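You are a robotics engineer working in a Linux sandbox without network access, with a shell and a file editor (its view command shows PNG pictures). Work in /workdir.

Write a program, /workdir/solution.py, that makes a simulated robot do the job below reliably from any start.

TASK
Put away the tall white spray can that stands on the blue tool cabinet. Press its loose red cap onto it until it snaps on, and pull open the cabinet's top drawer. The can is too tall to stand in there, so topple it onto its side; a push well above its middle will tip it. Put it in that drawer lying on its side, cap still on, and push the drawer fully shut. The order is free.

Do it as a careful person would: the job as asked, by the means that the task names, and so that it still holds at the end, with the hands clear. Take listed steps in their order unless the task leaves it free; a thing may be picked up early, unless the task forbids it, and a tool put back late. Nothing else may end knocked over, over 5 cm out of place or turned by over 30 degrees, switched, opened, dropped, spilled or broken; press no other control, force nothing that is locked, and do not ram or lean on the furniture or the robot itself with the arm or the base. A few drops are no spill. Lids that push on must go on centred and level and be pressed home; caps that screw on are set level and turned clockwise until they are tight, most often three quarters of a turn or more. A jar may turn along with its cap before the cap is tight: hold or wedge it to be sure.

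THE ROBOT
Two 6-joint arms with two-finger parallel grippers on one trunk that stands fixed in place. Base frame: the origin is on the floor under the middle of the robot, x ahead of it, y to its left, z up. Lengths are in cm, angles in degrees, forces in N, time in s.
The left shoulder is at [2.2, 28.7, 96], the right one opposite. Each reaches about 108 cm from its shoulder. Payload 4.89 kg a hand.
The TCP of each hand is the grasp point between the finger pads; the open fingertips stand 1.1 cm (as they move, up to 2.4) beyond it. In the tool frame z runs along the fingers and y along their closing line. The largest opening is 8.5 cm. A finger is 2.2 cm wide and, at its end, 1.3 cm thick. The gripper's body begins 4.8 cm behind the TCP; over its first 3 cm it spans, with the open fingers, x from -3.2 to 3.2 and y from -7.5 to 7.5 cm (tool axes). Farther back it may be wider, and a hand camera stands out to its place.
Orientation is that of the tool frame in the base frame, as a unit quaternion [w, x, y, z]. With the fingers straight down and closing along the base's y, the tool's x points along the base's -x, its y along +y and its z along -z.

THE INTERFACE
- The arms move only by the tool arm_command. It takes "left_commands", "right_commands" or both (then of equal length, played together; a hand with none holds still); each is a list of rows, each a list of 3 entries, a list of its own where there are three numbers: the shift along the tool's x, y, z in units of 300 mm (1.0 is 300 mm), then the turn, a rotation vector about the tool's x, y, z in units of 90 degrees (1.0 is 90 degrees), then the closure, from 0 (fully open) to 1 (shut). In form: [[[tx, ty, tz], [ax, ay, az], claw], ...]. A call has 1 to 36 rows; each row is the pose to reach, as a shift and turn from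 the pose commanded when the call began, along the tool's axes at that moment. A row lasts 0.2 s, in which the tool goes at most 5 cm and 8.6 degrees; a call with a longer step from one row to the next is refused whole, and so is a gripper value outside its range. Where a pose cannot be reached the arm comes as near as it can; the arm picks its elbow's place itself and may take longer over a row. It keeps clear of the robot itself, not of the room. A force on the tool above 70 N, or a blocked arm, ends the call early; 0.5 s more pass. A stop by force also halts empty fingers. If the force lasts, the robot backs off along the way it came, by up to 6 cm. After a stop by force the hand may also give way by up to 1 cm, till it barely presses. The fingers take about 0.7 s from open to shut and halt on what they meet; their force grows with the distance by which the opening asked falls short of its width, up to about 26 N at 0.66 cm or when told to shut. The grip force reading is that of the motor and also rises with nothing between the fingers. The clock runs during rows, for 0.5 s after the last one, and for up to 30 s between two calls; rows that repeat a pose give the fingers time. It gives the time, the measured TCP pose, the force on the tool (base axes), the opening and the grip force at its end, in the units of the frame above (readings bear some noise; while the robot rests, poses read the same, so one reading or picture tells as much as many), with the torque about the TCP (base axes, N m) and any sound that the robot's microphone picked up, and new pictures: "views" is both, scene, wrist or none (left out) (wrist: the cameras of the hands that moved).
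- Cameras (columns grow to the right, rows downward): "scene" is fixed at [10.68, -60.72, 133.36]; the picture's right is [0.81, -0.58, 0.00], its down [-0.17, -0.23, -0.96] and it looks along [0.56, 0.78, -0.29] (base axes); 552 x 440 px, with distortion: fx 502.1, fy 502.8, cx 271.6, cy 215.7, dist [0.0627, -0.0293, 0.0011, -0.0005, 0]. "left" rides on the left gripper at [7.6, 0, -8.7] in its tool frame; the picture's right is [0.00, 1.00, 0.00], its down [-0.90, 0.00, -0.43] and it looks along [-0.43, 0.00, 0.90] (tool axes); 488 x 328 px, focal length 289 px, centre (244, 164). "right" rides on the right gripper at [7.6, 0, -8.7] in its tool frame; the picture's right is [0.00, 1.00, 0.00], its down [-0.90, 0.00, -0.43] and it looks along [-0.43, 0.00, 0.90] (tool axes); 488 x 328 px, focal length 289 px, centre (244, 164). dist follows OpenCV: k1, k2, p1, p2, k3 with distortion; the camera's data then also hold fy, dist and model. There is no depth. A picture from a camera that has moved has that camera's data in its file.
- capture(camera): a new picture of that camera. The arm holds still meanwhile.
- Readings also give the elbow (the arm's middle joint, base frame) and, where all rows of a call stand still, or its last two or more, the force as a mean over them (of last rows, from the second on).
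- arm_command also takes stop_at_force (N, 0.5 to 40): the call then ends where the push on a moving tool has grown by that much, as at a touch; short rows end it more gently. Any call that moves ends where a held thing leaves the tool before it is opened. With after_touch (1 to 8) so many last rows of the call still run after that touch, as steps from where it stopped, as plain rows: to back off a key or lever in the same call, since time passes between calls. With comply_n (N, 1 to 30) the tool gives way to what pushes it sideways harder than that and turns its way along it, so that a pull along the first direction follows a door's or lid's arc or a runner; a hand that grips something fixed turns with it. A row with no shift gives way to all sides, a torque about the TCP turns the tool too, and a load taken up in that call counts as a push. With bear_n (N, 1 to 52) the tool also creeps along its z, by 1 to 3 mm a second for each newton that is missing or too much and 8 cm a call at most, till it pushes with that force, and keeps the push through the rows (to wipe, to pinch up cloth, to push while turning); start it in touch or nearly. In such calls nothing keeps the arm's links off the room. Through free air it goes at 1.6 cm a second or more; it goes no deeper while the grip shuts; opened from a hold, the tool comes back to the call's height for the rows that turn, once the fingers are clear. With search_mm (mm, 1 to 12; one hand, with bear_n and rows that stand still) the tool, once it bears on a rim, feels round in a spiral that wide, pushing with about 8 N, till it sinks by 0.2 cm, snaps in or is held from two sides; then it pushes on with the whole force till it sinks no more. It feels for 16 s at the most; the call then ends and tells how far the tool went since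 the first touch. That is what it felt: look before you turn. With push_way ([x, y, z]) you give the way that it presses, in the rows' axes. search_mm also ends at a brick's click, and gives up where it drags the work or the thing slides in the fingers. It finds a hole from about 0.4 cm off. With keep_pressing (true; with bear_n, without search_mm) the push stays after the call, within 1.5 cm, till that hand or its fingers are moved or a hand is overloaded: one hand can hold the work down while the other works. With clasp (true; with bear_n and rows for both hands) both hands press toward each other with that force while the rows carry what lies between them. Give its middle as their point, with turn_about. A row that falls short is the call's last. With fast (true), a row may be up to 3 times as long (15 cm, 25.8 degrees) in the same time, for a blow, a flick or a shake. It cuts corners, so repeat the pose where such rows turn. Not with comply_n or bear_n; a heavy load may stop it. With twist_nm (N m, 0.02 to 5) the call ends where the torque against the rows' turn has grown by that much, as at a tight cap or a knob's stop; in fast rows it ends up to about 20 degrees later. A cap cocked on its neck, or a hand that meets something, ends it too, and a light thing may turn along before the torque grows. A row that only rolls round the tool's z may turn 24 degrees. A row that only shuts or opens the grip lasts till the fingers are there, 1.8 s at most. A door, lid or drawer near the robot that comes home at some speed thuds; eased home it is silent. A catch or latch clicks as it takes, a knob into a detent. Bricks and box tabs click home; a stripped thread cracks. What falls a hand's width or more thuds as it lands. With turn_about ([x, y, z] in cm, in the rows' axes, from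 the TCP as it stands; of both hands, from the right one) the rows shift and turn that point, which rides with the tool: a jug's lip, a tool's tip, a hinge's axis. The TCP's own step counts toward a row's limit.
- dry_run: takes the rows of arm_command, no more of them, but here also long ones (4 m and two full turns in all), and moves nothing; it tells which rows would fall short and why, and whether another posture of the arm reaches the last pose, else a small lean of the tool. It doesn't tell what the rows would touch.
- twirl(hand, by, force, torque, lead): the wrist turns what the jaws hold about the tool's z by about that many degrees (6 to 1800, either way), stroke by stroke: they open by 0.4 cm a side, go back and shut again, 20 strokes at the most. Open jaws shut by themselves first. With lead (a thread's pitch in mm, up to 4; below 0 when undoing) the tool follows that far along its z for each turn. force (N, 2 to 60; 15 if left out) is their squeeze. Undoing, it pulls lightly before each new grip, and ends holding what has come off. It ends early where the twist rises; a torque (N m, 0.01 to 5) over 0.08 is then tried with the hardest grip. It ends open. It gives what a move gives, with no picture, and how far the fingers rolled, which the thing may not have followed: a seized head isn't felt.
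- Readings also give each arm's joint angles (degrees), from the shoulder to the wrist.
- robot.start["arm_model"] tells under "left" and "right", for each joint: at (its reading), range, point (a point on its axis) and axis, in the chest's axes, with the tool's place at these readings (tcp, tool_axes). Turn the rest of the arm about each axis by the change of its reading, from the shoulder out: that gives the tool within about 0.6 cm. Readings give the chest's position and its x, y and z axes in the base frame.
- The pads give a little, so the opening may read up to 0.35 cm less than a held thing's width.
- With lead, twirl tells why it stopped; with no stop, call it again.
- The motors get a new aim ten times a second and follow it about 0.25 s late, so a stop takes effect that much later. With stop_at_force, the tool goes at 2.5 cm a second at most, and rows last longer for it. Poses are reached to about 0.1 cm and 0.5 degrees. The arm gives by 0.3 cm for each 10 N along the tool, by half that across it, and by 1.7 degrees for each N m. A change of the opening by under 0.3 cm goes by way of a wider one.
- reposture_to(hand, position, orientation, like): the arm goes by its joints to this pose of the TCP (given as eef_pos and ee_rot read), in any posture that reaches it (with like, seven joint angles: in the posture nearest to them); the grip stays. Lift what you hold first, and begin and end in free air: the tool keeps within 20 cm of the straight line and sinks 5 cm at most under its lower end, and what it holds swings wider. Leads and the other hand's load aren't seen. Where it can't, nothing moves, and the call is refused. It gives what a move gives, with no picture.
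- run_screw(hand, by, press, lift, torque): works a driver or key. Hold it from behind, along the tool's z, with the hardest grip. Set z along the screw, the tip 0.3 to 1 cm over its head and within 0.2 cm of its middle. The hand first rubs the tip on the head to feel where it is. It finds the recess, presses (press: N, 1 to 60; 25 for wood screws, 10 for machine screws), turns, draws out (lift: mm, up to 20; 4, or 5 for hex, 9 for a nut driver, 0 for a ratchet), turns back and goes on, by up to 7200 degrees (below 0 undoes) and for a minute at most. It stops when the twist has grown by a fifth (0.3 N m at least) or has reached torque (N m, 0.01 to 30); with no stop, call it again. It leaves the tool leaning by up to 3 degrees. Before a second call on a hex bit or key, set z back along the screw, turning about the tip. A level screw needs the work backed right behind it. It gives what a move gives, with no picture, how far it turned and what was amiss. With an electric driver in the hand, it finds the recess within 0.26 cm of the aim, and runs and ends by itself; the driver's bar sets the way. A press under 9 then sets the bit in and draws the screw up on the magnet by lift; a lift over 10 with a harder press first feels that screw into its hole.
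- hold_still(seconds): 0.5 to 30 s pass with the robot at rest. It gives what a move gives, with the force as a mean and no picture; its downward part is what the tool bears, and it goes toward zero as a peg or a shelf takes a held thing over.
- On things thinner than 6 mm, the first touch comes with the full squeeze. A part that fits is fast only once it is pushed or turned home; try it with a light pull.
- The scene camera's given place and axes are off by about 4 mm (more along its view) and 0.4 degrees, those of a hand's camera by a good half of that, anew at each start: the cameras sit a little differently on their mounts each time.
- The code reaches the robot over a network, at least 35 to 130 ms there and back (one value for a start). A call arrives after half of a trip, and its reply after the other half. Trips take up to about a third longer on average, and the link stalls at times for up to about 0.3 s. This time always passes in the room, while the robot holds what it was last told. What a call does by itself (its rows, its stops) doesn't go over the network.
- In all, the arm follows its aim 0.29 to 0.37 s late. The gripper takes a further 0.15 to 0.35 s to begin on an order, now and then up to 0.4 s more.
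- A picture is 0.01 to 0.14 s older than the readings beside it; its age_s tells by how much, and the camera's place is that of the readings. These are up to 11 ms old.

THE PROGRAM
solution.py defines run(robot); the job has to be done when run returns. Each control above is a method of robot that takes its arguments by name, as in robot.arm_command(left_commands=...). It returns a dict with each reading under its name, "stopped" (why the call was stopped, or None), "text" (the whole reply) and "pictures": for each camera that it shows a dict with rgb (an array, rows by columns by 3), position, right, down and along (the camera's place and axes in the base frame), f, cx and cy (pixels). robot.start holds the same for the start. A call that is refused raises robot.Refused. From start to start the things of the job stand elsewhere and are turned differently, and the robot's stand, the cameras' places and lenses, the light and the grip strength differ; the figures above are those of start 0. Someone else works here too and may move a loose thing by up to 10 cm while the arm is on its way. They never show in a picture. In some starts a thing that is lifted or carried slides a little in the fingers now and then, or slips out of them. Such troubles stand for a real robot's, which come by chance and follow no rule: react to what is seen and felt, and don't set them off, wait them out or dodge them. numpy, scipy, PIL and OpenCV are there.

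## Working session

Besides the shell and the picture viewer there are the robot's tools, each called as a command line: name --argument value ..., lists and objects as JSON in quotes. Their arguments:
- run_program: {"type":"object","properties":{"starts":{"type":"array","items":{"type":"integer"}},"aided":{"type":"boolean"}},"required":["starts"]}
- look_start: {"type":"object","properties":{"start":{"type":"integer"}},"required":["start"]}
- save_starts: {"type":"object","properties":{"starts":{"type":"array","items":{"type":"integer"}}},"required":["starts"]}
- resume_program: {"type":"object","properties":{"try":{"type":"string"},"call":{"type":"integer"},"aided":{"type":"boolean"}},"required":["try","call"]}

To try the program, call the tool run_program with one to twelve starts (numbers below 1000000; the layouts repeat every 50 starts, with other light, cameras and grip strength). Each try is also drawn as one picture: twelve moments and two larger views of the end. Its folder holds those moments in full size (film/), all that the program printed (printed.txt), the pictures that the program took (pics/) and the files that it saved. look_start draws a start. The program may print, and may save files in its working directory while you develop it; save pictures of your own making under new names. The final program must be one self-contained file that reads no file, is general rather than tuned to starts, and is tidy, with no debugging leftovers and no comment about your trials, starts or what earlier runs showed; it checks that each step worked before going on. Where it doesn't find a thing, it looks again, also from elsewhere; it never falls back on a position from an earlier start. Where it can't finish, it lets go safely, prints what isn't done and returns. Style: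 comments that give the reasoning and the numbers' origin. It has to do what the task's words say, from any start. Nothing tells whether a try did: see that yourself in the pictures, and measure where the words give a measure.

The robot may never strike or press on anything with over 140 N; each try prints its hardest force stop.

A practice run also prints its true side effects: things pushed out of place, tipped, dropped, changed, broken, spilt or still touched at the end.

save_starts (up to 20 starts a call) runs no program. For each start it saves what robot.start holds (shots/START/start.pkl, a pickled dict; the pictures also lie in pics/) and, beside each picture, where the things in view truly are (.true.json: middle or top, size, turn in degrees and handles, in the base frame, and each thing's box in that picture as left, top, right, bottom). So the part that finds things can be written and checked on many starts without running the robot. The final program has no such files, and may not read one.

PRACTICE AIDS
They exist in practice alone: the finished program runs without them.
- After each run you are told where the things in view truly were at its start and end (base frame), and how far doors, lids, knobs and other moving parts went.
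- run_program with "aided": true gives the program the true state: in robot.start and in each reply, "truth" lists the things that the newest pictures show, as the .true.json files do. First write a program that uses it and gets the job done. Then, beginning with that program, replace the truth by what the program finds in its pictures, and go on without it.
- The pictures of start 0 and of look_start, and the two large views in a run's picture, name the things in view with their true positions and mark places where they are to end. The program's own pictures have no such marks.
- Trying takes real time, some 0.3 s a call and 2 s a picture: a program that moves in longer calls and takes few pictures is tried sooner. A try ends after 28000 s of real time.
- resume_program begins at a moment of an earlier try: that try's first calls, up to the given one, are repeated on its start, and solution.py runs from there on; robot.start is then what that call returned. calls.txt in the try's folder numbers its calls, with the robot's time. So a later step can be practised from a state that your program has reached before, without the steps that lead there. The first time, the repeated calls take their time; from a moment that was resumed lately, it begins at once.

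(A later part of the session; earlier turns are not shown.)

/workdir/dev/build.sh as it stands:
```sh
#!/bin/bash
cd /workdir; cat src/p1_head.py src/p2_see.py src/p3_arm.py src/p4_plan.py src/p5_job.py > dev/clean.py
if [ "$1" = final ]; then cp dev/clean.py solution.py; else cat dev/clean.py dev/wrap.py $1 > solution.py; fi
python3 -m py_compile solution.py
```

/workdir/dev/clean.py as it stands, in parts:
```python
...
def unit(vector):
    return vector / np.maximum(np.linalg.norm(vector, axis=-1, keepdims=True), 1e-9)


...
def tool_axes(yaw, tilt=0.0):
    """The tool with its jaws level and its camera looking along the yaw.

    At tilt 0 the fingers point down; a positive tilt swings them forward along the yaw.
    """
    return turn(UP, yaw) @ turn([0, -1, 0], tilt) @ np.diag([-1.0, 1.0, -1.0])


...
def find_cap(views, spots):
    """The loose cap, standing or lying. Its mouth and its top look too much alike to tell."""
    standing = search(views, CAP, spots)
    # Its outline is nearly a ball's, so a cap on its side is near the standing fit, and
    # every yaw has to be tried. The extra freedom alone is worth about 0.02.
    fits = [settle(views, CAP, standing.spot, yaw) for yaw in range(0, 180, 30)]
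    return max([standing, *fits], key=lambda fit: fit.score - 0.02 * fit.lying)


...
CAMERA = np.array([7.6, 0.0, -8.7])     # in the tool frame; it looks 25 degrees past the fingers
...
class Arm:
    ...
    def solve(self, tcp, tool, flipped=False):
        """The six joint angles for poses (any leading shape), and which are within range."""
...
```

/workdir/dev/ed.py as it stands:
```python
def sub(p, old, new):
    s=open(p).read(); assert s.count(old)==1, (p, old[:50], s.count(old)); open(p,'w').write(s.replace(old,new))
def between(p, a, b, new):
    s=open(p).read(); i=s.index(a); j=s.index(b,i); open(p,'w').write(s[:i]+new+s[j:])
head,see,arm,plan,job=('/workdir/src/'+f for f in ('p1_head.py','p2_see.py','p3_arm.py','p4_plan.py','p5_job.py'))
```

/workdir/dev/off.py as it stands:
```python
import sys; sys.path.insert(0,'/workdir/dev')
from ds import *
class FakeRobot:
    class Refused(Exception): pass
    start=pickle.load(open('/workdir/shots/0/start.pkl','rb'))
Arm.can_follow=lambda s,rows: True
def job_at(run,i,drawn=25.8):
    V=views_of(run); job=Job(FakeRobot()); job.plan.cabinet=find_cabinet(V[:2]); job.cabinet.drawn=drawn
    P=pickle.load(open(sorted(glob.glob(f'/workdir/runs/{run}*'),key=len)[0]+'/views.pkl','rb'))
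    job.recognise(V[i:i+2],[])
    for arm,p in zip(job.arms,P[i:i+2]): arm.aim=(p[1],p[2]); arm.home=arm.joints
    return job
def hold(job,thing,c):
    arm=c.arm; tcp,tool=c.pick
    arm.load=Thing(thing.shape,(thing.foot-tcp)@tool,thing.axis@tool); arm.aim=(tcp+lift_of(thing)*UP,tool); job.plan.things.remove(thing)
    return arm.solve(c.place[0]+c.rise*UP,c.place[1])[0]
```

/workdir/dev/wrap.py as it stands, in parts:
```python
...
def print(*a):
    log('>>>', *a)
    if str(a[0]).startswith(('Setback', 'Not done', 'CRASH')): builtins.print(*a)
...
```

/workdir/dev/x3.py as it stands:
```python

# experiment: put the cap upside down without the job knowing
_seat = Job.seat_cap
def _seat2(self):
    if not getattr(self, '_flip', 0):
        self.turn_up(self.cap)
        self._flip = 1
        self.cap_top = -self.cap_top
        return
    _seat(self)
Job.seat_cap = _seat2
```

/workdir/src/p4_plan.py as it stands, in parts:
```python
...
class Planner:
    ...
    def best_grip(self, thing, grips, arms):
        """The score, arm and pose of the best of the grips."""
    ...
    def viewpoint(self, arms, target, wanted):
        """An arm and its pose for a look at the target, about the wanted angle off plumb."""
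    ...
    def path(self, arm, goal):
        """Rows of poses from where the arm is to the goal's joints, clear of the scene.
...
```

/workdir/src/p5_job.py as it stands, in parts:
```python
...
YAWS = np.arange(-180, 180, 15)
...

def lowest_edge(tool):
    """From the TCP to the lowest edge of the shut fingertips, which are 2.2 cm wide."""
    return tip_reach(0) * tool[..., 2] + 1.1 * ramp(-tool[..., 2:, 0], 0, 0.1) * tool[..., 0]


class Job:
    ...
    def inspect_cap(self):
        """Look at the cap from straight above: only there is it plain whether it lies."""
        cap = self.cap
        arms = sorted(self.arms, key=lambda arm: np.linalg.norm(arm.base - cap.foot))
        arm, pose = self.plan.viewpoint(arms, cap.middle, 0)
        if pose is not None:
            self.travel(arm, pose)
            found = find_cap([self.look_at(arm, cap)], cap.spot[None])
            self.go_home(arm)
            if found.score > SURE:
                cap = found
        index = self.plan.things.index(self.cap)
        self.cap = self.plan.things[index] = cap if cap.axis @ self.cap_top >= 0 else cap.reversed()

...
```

```bash
cd /workdir; python3 - <<'E'
import sys; sys.path.insert(0,'/workdir/dev')
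from ed import *
sub(job,'''def lowest_edge(tool):''','''def plumb_looks(thing):
    """Poses, listed like grips, that put the camera 22 cm over the thing; a slant costs."""
    looks = []
    for yaw, slant in product(YAWS, (0, 10, 20, 30)):
        eye, tool = thing.middle - 22 * tool_axes(yaw, slant)[:, 2], tool_axes(yaw, slant - 25)
        looks.append((eye - tool @ CAMERA, tool, slant / 8))
    return looks


def lowest_edge(tool):''')
sub(job,'''        arms = sorted(self.arms, key=lambda arm: np.linalg.norm(arm.base - cap.foot))
        arm, pose = self.plan.viewpoint(arms, cap.middle, 0)
''','''        _, arm, pose = self.plan.best_grip(cap, plumb_looks(cap), self.arms)
''')
sub(see,'''    # Its outline is nearly a ball's, so a cap on its side is near the standing fit, and
    # every yaw has to be tried. The extra freedom alone is worth about 0.02.
''','''    # Its outline is nearly a ball's, so a cap on its side is near the standing fit, and
    # every yaw has to be tried. The extra freedom alone is worth about 0.01.
''')
sub(see,"0.02 * fit.lying","0.01 * fit.lying")
E
dev/build.sh dev/x3.py
cat > dev/t1.py <<'E'
import sys,time; sys.path.insert(0,'/workdir/dev')
from off import *
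for r in ('035_start35','035_start12','035_start21','035_start55','035_start4','029_start6','034_start2'):
    job=job_at(r,3); s,a,p=job.plan.best_grip(job.cap,plumb_looks(job.cap),job.arms); eye=p[0]+p[1]@CAMERA
    print(r,round(s,1),a.hand,p[0].round(1),p[1][:,2].round(2),np.degrees(np.arccos(unit(eye-job.cap.middle)[2])).round(),a.solve(*p)[0].round(),len(job.plan.path(a,a.solve(*p)[0])))
E
python3 dev/t1.py
```

```text
035_start35 3.8 right [ 66.4 -10.8 109.2] [-0.21  0.37 -0.91] 0.0 [ 8. 26. 65. 82. 67. 66.] 14
035_start12 3.8 right [ 67.1 -13.8 109.2] [ 0.11 -0.41 -0.91] 0.0 [ 22.  27.  66.  90. 115. -82.] 15
035_start21 3.6 right [ 88.9  -8.4 109.2] [ 0.3   0.3  -0.91] 0.0 [ 10.  46.  41. 108.  76. 147.] 21
035_start55 3.8 right [ 72.5 -14.1 109.2] [-0.11  0.41 -0.91] 0.0 [ 4. 30. 62. 86. 66. 78.] 14
035_start4 3.8 right [ 68.6  -3.2 109.2] [ 0.21 -0.37 -0.91] 0.0 [ 29.  35.  55.  90. 115. -91.] 21
029_start6 3.8 right [ 75.   -9.4 109.2] [-0.    0.42 -0.91] 0.0 [ 7. 31. 61. 96. 65. 98.] 17
034_start2 3.9 right [ 63.2 -17.8 109.2] [-0.37  0.21 -0.91] 0.0 [ 5. 26. 63. 68. 76. 32.] 10
```

```bash
cd /workdir && ls && ls dev && wc -l src/*.py && cat dev/build.sh && cat dev/x3.py
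```

```text
__pycache__
dev
pics
runs
shots
solution.py
src
start0
base.py
build.sh
cam.py
capev.py
capev2.py
chk.py
clean.py
clean_old.py
ctx.sh
ds.py
e1.py
e2.py
e3.py
e4.py
e5.py
e6.py
e7.py
ed.py
ev.py
lg.sh
log.txt
m1.png
m2.png
mont.py
moved.py
moved2.py
off.py
seat.py
seat2.py
show.sh
src_v1
src_v2
sum.sh
t1.py
t2.py
t3.py
tab.py
tv.py
vt.py
wrap.py
x1.py
x2.py
x3.py
  110 src/p1_head.py
  396 src/p2_see.py
  220 src/p3_arm.py
  345 src/p4_plan.py
  689 src/p5_job.py
 1760 total
#!/bin/bash
cd /workdir; cat src/p1_head.py src/p2_see.py src/p3_arm.py src/p4_plan.py src/p5_job.py > dev/clean.py
if [ "$1" = final ]; then cp dev/clean.py solution.py; else cat dev/clean.py dev/wrap.py $1 > solution.py; fi
python3 -m py_compile solution.py

# experiment: put the cap upside down without the job knowing
_seat = Job.seat_cap
def _seat2(self):
    if not getattr(self, '_flip', 0):
        self.turn_up(self.cap)
        self._flip = 1
        self.cap_top = -self.cap_top
        return
    _seat(self)
Job.seat_cap = _seat2
```

```bash
cd /workdir && cat src/p1_head.py src/p2_see.py
```

```text
"""Cap the spray can, topple it, lay it in the tool cabinet's top drawer and shut that.

The hand cameras find the cabinet by its blue rim and the loose things by their outlines.
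Each grip is chosen from many candidates with a model of the arms and of what is in the
way. Each step looks before it touches and checks afterwards; after a mishap the program
looks at the whole top again and goes on from what it finds there.

Lengths are in cm, angles in degrees, forces in N; places are in the base frame.
"""
import math
from copy import copy
from dataclasses import dataclass
from itertools import product

import cv2
import numpy as np
from scipy.spatial.transform import Rotation

# The cabinet, measured by triangulation and by touch. Its own frame has the origin at the
# middle of the mat's front edge, u running into the cabinet and v to the left.
MAT_Z = 96.0            # the rubber mat on top
RIM_Z = 96.9            # the blue rim round the mat
RIM_WIDTH = 0.9
MAT_DEPTH = 43.7
MAT_HALF = 33.2
FRONT_U = -1.0          # face of the shut drawer
LIP_U = -4.3            # front of the handle, an L-section whose lip hangs down
LIP_Z = 91.6            # middle of the lip
LIP_HEIGHT = 2.4
DRAWER_Z = 85.2         # the drawer's floor
DRAWER_TOP = 92.8
DRAWER_HALF = 29.5      # inside

# The loose things, measured in the same way.
RADIUS = 3.3            # of the can and of its cap
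CAP_HEIGHT = 4.6
SEAT = 13.0             # the snapped-on cap's edge over the can's foot
NOZZLE = 16.2           # height of the bare can
CAN_HEIGHT = SEAT + CAP_HEIGHT
BALANCE = 7.8           # the can's centre of mass over its foot: it tips at a 23 degree lean

UP = np.array([0.0, 0.0, 1.0])
HANDS = ("right", "left")


class Setback(Exception):
    """A step did not go as planned; a fresh look may still save the job."""


def unit(vector):
    return vector / np.maximum(np.linalg.norm(vector, axis=-1, keepdims=True), 1e-9)


def heading(yaw):
    """The level unit vector (or vectors) that points along a yaw."""
    angle = np.radians(yaw)
    return np.stack([np.cos(angle), np.sin(angle), np.zeros_like(angle)], axis=-1)


def yaw_of(vector):
    return math.degrees(math.atan2(vector[1], vector[0]))


def turn(axis, angle):
    return Rotation.from_rotvec(np.radians(angle) * np.asarray(axis, float)).as_matrix()


def plane_across(axis):
    """Two unit vectors at right angles to the axis and to each other."""
    first = unit(np.cross(axis, [0.36, 0.48, 0.8]))
    return np.array([first, np.cross(axis, first)])


def ramp(value, low, high):
    return np.clip((value - low) / (high - low), 0.0, 1.0)


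def box_gap(beyond):
    """Distance to a box, from how far a point is beyond its faces along each axis."""
    return np.linalg.norm(np.maximum(beyond, 0), axis=-1) + np.minimum(beyond.max(axis=-1), 0)


def tool_axes(yaw, tilt=0.0):
    """The tool with its jaws level and its camera looking along the yaw.

    At tilt 0 the fingers point down; a positive tilt swings them forward along the yaw.
    """
    return turn(UP, yaw) @ turn([0, -1, 0], tilt) @ np.diag([-1.0, 1.0, -1.0])


def tip_reach(opening):
    """How far the fingertips stand beyond the TCP: 1.1 when open, 2.4 when shut."""
    return 2.4 - 1.3 * (opening / 8.5) ** 2


@dataclass
class Cabinet:
    origin: np.ndarray      # on the floor
    yaw: float              # of the direction u
    drawn: float = 0.0      # how far the top drawer stands out

    @property
    def axes(self):
        return turn(UP, self.yaw)

    def place(self, u, v, z):
        return self.origin + np.stack(np.broadcast_arrays(u, v, z), axis=-1) @ self.axes.T

    def local(self, points):
        return (points - self.origin) @ self.axes


# ---------------------------------------------------------------------------- seeing

SURE = 0.46             # a right fit scores 0.5 to 0.95, one on the wrong thing up to 0.4
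PLAIN = 0.6             # a fit of the can in the wrong pose stays under this


class View:
    """A hand camera's picture as maps (0 to 1) of the colours that matter."""

    def __init__(self, picture, tcp, tool, opening):
        self.eye = np.array(picture["position"], float)
        self.axes = np.array([picture[k] for k in ("right", "down", "along")], float)
        self.focal = picture["f"]
        self.middle = np.array([picture["cx"], picture["cy"]]) - 0.5   # as array indices
        rgb = cv2.GaussianBlur(picture["rgb"].astype(np.float32), (0, 0), 0.6)
        r, g, b = cv2.split(rgb)
        # Ratios, so that brightness and colour cast matter little. The cap's red stands at
        # 0.5 to 0.75 and the rim's blue near 0.6; orange has far more green than blue.
        excess = r - np.maximum(g, b)
        red = (ramp(excess / (r + 20), 0.22, 0.42) * ramp(excess, 12, 35)
               * ramp((g - b) / (r + 20), 0.24, 0.14))
        blue = ramp((b - r) / (b + 20), 0.18, 0.38)
        # The mat and the black fingers always fill the darkest third of the picture. The
        # label and the steel are over twice as bright as they, even in the shade.
        grey = rgb.mean(axis=2)
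        pale = ramp(grey / np.percentile(grey, 20), 1.7, 2.5) * (1 - red) * (1 - blue)
        self.maps = {"red": red, "blue": blue, "pale": pale, "solid": red + pale,
                     "dark": np.clip(1 - red - blue - pale, 0, 1)}
        self.sight = np.full(grey.shape, 1000, np.float32)     # how far each pixel can see
        for side in (-1, 1):
            self.hide_finger(tcp, tool, opening, side)

    def hide_finger(self, tcp, tool, opening, side):
        tip, inner = tip_reach(opening), opening / 2
        pad = product((-1.2, 1.2), (inner - 0.1, inner + 1.4), (tip - 0.3, tip - 4.0))
        link = product((-1.6, 1.6), (inner + 0.4, inner + 3.2), (tip - 3.6, tip - 6.5))
        for box in (pad, link):
            self.hide(tcp + (np.array(list(box)) * [1, side, 1]) @ tool.T, 0.0)

    def hide(self, points, distance):
        """Leave out of all scores what is beyond that distance within the points' hull."""
        hull = cv2.convexHull(np.clip(self.pixels(points), -5000, 5000).astype(np.int32))
        cover = cv2.fillConvexPoly(self.sight.copy(), hull, distance)
        self.sight = np.minimum(self.sight, cv2.polylines(cover, [hull], True, distance, 3))

    def past(self, things, depth=RADIUS + 1):
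        """A copy of the view in which things hide all from that depth before their middle."""
        other = copy(self)
        for thing in filter(None, things):
            other.hide(thing.hull(thing.shape.corners), self.distance(thing.middle) - depth)
        return other

    def distance(self, points):
        """From the camera, measured level: so all of an upright thing is equally far."""
        return np.linalg.norm((points - self.eye)[..., :2], axis=-1)

    def pixels(self, points):
        seen = (points - self.eye) @ self.axes.T
        return self.middle + self.focal * seen[..., :2] / np.maximum(seen[..., 2:], 0.05)

    def read(self, colour, pixels, distance):
        """A map's values at the pixels, and whether they can see to that distance."""
        flat = pixels.reshape(-1, 2).astype(np.float32)
        # remap takes at most 32767 columns, so the list is folded into rows.
        folded = np.resize(flat, (-(-len(flat) // 256), 256, 2))
        values, sight = (
            cv2.remap(image, folded, None, blend).ravel()[:len(flat)].reshape(pixels.shape[:-1])
            for image, blend in ((self.maps[colour], cv2.INTER_LINEAR), (self.sight, cv2.INTER_NEAREST)))
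        return values, (sight > distance).astype(np.float32)

    def sample(self, colour, points):
        return self.read(colour, self.pixels(points), self.distance(points))


def rim_sides():
    """For each side of the mat: points along it (u, v) and its outward normal."""
    along = np.linspace(0.04, 0.96, 40)
    across, deep, one = (2 * along - 1) * MAT_HALF, along * MAT_DEPTH, np.ones(40)
    return [(np.c_[0 * one, across], (-1, 0)), (np.c_[MAT_DEPTH * one, across], (1, 0)),
            (np.c_[deep, MAT_HALF * one], (0, 1)), (np.c_[deep, -MAT_HALF * one], (0, -1))]


def find_cabinet(views):
    """The cabinet, as a blue rectangle with a dark inside, or None."""
    # A plan of the room at the rim's height, 1 cm to a pixel.
    xs, ys = np.arange(-40.0, 200), np.arange(-120.0, 120)
    plane = np.stack(np.broadcast_arrays(xs[None], ys[:, None], RIM_Z), axis=-1)
    plans = {}
    for colour in ("blue", "dark"):
        values = np.max([np.prod(view.sample(colour, plane), axis=0) for view in views], axis=0)
        plans[colour] = cv2.dilate(values, np.ones((3, 3))) if colour == "blue" else values
    best, cabinet = 0.0, None
    for yaw in range(-66, 67, 2):
        axes, total = turn(UP, yaw)[:2, :2], 0.0
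        for colour, offset in (("blue", 0.5), ("dark", -3.0)):
            spots = np.concatenate([p + offset * np.array(n) for p, n in rim_sides()]) @ axes.T
            stencil = np.zeros((121, 121), np.float32)
            np.add.at(stencil, tuple(np.rint(spots[:, ::-1] + 60).astype(int).T), 0.5 / len(spots))
            total = total + cv2.matchTemplate(plans[colour], stencil, cv2.TM_CCORR)
        row, column = np.unravel_index(total.argmax(), total.shape)
        if total.max() > best:
            best, cabinet = total.max(), Cabinet(np.array([xs[column + 60], ys[row + 60], 0]), yaw)
    if best < 0.55:
        return None
    for span in (3.0, 1.5, 1.0):
        cabinet = cabinet and fit_rim(views, cabinet, span)
    return cabinet


def fit_rim(views, cabinet, span):
    """Shift and turn the cabinet onto the edges from mat to rim, sought within the span."""
    offsets = np.linspace(-span, span, 61)
    rows, misses = [], []
    for view, (spots, normal) in product(views, rim_sides()):
        normal = np.array(normal)
        # From outside the rim's top hides the mat's edge; from inside its foot is seen.
        outside = (cabinet.local(view.eye)[:2] - spots[0]) @ normal > 0
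        lines = spots[:, None] + offsets[:, None] * normal
        points = cabinet.place(lines[..., 0], lines[..., 1], RIM_Z if outside else MAT_Z)
        blue, clear = view.sample("blue", points)
        dark, _ = view.sample("dark", points)
        for spot, b, d, c in zip(spots, blue, dark, clear):
            first = np.argmax(b > 0.5)
            if c.min() > 0.9 and first > 3 and d[:first].mean() > 0.7:
                rows.append([*normal, spot[0] * normal[1] - spot[1] * normal[0]])
                misses.append(offsets[first] - span / 60)
    rows, misses = np.array(rows).reshape(-1, 3), np.array(misses)
    if np.abs(rows[:, :2]).sum(axis=0).min() < 15:
        return None
    weight = np.ones(len(misses))
    for _ in range(5):
        shift = np.linalg.lstsq(rows * weight[:, None], misses * weight, rcond=None)[0]
        weight = 1 / np.hypot(1, (rows @ shift - misses) / 0.3)
    return Cabinet(cabinet.place(shift[0], shift[1], 0.0), cabinet.yaw + math.degrees(shift[2]))


@dataclass(frozen=True)
class Shape:
    """A round thing: its outline as (height, radius) rings and the colours of its side."""
    name: str
    rings: tuple
    colour: str         # the map in which the whole thing stands out from the mat
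    bands: tuple        # (height, map)
    bulk: tuple         # (bottom, top, radius) of the cylinders that the hands keep out of

    @property
    def length(self):
        return self.rings[-1][0]

    @property
    def corners(self):
        """Rings round all of its bulk."""
        return [(h, r + 0.2) for bottom, top, r in self.bulk for h in (bottom, top)]


LABEL = ((0.9, "red"), (2.7, "pale"), (4.0, "pale"), (6.5, "pale"), (9.0, "pale"), (11.5, "pale"))
BARE = Shape("can", ((0, RADIUS), (12.8, RADIUS), (14.5, 1.7), (NOZZLE, 0.8)), "solid", LABEL,
             ((0, 14.0, RADIUS), (14.0, NOZZLE, 1.8)))
CAPPED = Shape("can", ((0, RADIUS), (CAN_HEIGHT - 0.3, RADIUS), (CAN_HEIGHT, RADIUS - 0.3)), "solid",
               LABEL + ((14.0, "red"), (15.3, "red"), (16.6, "red")), ((0, CAN_HEIGHT, RADIUS),))
CAP = Shape("cap", ((0, RADIUS), (CAP_HEIGHT - 0.3, RADIUS), (CAP_HEIGHT, RADIUS - 0.3)), "red",
            ((0.8, "red"), (2.3, "red"), (3.8, "red")), ((0, CAP_HEIGHT, RADIUS),))
# The dish's outer wall mirrors the mat and the oil bottle is as black as the mat, so the
# one is known by its mouth and the other by its small red screw cap. The bottle's bulk
# takes in its 11.7 by 5.8 body however that is turned.
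DISH = Shape("dish", ((4.0, 7.4), (4.2, 7.4)), "pale", ((4.1, "pale"),), ((0, 4.2, 7.5),))
BOTTLE = Shape("bottle", ((20.4, 2.0), (22.6, 2.0)), "red", ((21.0, "red"), (22.0, "red")),
               ((0, 17.0, 6.2), (17.0, 19.5, 4.5), (19.5, 22.6, 2.2)))


@dataclass(eq=False)
class Thing:
    shape: Shape
    foot: np.ndarray
    axis: np.ndarray
    score: float = 0.0

    @property
    def upright(self):
        return self.axis[2] > 0.7

    @property
    def lying(self):
        return abs(self.axis[2]) < 0.7

    @property
    def middle(self):
        return self.at(self.shape.length / 2)

    @property
    def balance(self):
        return self.middle if self.shape is CAP else self.at(BALANCE)

    @property
    def spot(self):
        """The point of its support that is under its middle."""
        return self.middle - (RADIUS if self.lying else self.shape.length / 2) * UP

    @property
    def in_drawer(self):
        return self.spot[2] < DRAWER_TOP

    def reversed(self):
        return Thing(self.shape, self.at(self.shape.length), -self.axis, self.score)

    def moved_to(self, spot):
        return Thing(self.shape, self.foot + spot - self.spot, self.axis)

    def at(self, height):
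        return self.foot + height * self.axis

    def distance(self, points):
        """From the points to the thing's bulk; below 0 inside it."""
        offset = points - self.foot
        height = offset @ self.axis
        out = np.sqrt(np.maximum((offset ** 2).sum(axis=-1) - height ** 2, 0))
        gaps = [box_gap(np.stack([out - r, np.maximum(bottom - height, height - top)], axis=-1))
                for bottom, top, r in self.shape.bulk]
        return np.min(gaps, axis=0)

    def hull(self, rings):
        circle = heading(np.arange(0.0, 360, 12))[:, :2] @ plane_across(self.axis)
        return np.concatenate([self.at(h) + r * circle for h, r in rings])


def colour_match(views, shape, feet, axes):
    """For many poses at once: how well the side's colours fit, less clutter beside it."""
    radius = shape.rings[0][1]
    angles = np.radians([-55, -20, 20, 55])[:, None]
    total, count = 0.0, 0.0
    for view in views:
        side = unit(np.cross(axes, view.eye - feet))[:, None]
        front = np.cross(side, axes[:, None])
        facing = 0.85 * radius * (np.cos(angles) * front + np.sin(angles) * side)
        beside = (radius + 1.2) * np.array([[-1], [1]]) * side
        for height, colour in shape.bands:
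            centres = (feet + height * axes)[:, None]
            value, clear = view.sample(colour, centres + facing)
            total, count = total + (value * clear).sum(axis=1), count + clear.sum(axis=1)
            value, clear = view.sample(shape.colour, centres + beside)
            total = total - 0.7 * (value * clear).sum(axis=1)
    # Counting part of what is hidden as a miss favours poses that are seen in full.
    return total / (0.8 * count + 0.2 * len(angles) * len(shape.bands) * len(views))


def outline_match(views, thing, blur):
    """How sharply the thing's colour ends at its outline, within about `blur` cm."""
    total, count = 0.0, 0.0
    for view in views:
        ring = cv2.convexHull(view.pixels(thing.hull(thing.shape.rings)).astype(np.float32))[:, 0]
        edges = np.roll(ring, -1, axis=0) - ring
        lengths = np.linalg.norm(edges, axis=1)
        ends = np.cumsum(lengths)
        stations = (np.arange(64) + 0.5) / 64 * ends[-1]
        edge = np.searchsorted(ends, stations)
        along = unit(edges[edge])
        spots = ring[edge] + along * (stations - ends[edge] + lengths[edge])[:, None]
        outward = along[:, ::-1] * [1, -1]
        reach = blur * view.focal / np.linalg.norm(thing.middle - view.eye) + 1.0
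        steps = reach * np.array([-1, -0.6, -0.25, 0.25, 0.6, 1])[:, None, None]
        contrast = -1.0
        # Against the pale wall only a thing's red parts stand out.
        for colour in {thing.shape.colour, "red"}:
            value, clear = view.read(colour, spots + steps * outward, view.distance(thing.middle))
            contrast = np.maximum(contrast, value[:3].mean(axis=0) - value[3:].mean(axis=0))
        clear = clear.min(axis=0)
        total, count = total + contrast @ clear, count + clear.sum()
    return total / (0.85 * count + 0.15 * 64 * len(views))


def refine(views, posed, freedoms, blurs=(1.0, 0.4, 0.15)):
    """Climb to the best outline. `posed` makes a Thing of so many numbers, each about in cm."""
    values = np.zeros(freedoms)
    moves = np.concatenate([np.eye(freedoms), -np.eye(freedoms)])
    for blur in blurs:
        best = outline_match(views, posed(values), blur)
        for _ in range(25):
            trials = values + 0.35 * blur * moves
            scores = [outline_match(views, posed(trial), blur) for trial in trials]
            if max(scores) <= best:
                break
            best, values = max(scores), trials[np.argmax(scores)]
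    thing = posed(values)
    colours = colour_match(views, thing.shape, thing.foot[None], thing.axis[None])[0]
    thing.score = (outline_match(views, thing, 0.4) + colours) / 2
    return thing


def resting(shape, spot, yaw):
    """The thing at rest over a point of its support: upright, or lying along a yaw."""
    if yaw is None:
        return Thing(shape, spot, UP)
    axis = heading(yaw)
    return Thing(shape, spot + RADIUS * UP - shape.length / 2 * axis, axis)


def settle(views, shape, spot, yaw):
    """The best fit of a resting thing near the spot and the yaw."""
    def posed(v):
        return resting(shape, spot + [v[0], v[1], 0], None if yaw is None else yaw + 8 * v[2])

    return refine(views, posed, 2 if yaw is None else 3)


def search(views, shape, spots, lying=False, others=()):
    """The best fit of a shape that rests over one of the spots, and not inside the others."""
    yaws = np.arange(0.0, 360, 15) if lying else [None]
    poses = [resting(shape, spots, yaw) for yaw in yaws]
    scores = np.array([colour_match(views, shape, p.foot, np.tile(p.axis, (len(spots), 1)))
                       for p in poses])
    for other, (pose, row), share in product(others, zip(poses, scores), (0.1, 0.5, 0.9)):
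        row[other.distance(pose.at(share * shape.length)) < 0] = -1
    found = []
    for _ in range(4):
        k, i = np.unravel_index(scores.argmax(), scores.shape)
        if found and scores[k, i] < 0.3:
            break
        found.append(settle(views, shape, spots[i], yaws[k]))
        if np.linalg.norm(spots - found[-1].spot, axis=1).min() > 2.5:
            found[-1].score = 0.0       # it has strayed off its support
        # The next candidate must be elsewhere, or lie the other way round.
        alike = [not lying or heading(yaw) @ heading(yaws[k]) > 0 for yaw in yaws]
        scores[np.ix_(alike, np.linalg.norm(spots - spots[i], axis=1) < 4)] = -1
    return max(found, key=lambda thing: thing.score)


def find_can(views, spots, others=()):
    """The can, capped or bare, standing or lying.

    The bare shape also fits the lower part of a capped can fairly well, whereas the capped
    shape trails by 0.25 on a bare can. Half of that is given to the capped one.
    """
    fits = [search(views, shape, spots, lying, others)
            for shape, lying in product((BARE, CAPPED), (False, True))]
    return max(fits, key=lambda can: can.score + 0.12 * (can.shape is CAPPED))


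def find_cap(views, spots):
    """The loose cap, standing or lying. Its mouth and its top look too much alike to tell."""
    standing = search(views, CAP, spots)
    # Its outline is nearly a ball's, so a cap on its side is near the standing fit, and
    # every yaw has to be tried. The extra freedom alone is worth about 0.01.
    fits = [settle(views, CAP, standing.spot, yaw) for yaw in range(0, 180, 30)]
    return max([standing, *fits], key=lambda fit: fit.score - 0.01 * fit.lying)


def find_bystander(views, shape, spots, before):
    """The dish or the bottle: where it was before if it is still seen there or is hidden."""
    found = before and settle(views, shape, before.spot, None)
    if not found or found.score < SURE:
        found = search(views, shape, spots)
    return found if found.score > SURE else before


def grid(cabinet, u_from, u_to, half, z, step):
    u, v = np.meshgrid(np.arange(u_from, u_to, step), np.arange(-half, half, step))
    return cabinet.place(u.ravel(), v.ravel(), z)


def mat_spots(cabinet, step, margin=2.5):
    return grid(cabinet, margin, MAT_DEPTH - margin, MAT_HALF - margin, MAT_Z, step)


def drawer_spots(cabinet, step):
    """Its floor, as far in as one can see under the cabinet's top."""
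    return grid(cabinet, FRONT_U + 4.5 - cabinet.drawn, 6, DRAWER_HALF - 2.5, DRAWER_Z, step)


def find_again(view, thing):
    """The thing in a close view, sought within 2 cm of where it was, or None."""
    if thing.lying and thing.shape is not CAP:
        found = settle([view], thing.shape, thing.spot, yaw_of(thing.axis))
    else:
        found = refine([view], lambda v: thing.moved_to(thing.spot + [*v, 0]), 2)
    near = np.linalg.norm(found.middle - thing.middle) < 2 and found.axis @ thing.axis > 0.94
    return found if near and found.score > 0.8 * SURE else None


def fit_held(view, thing, tool):
    """A held thing's place, since it may have slid along the pads."""
    return refine([view], lambda v: Thing(thing.shape, thing.foot + tool[:, ::2] @ v, thing.axis), 2)


def measure_drawer(view, cabinet):
    """How far the top drawer stands out, or None: its handle is the first pale strip."""
    drawn = np.arange(-1.5, 39, 0.1)
    points = cabinet.place(FRONT_U - drawn, np.arange(-26.0, 27, 2)[:, None], DRAWER_TOP)
    pale, clear = view.sample("pale", points)
    # The middle value across the drawer is blind to the can, which covers a third at most.
    seen = clear.sum(axis=0) >= 8
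    share = (pale * clear).sum(axis=0) / np.maximum(clear.sum(axis=0), 1)
    strip = np.convolve(seen & (share > 0.7), np.ones(15), "valid") == 15
    first = strip.argmax()
    return float(drawn[first]) if strip.any() and first > 0 and seen[first - 1] else None
```

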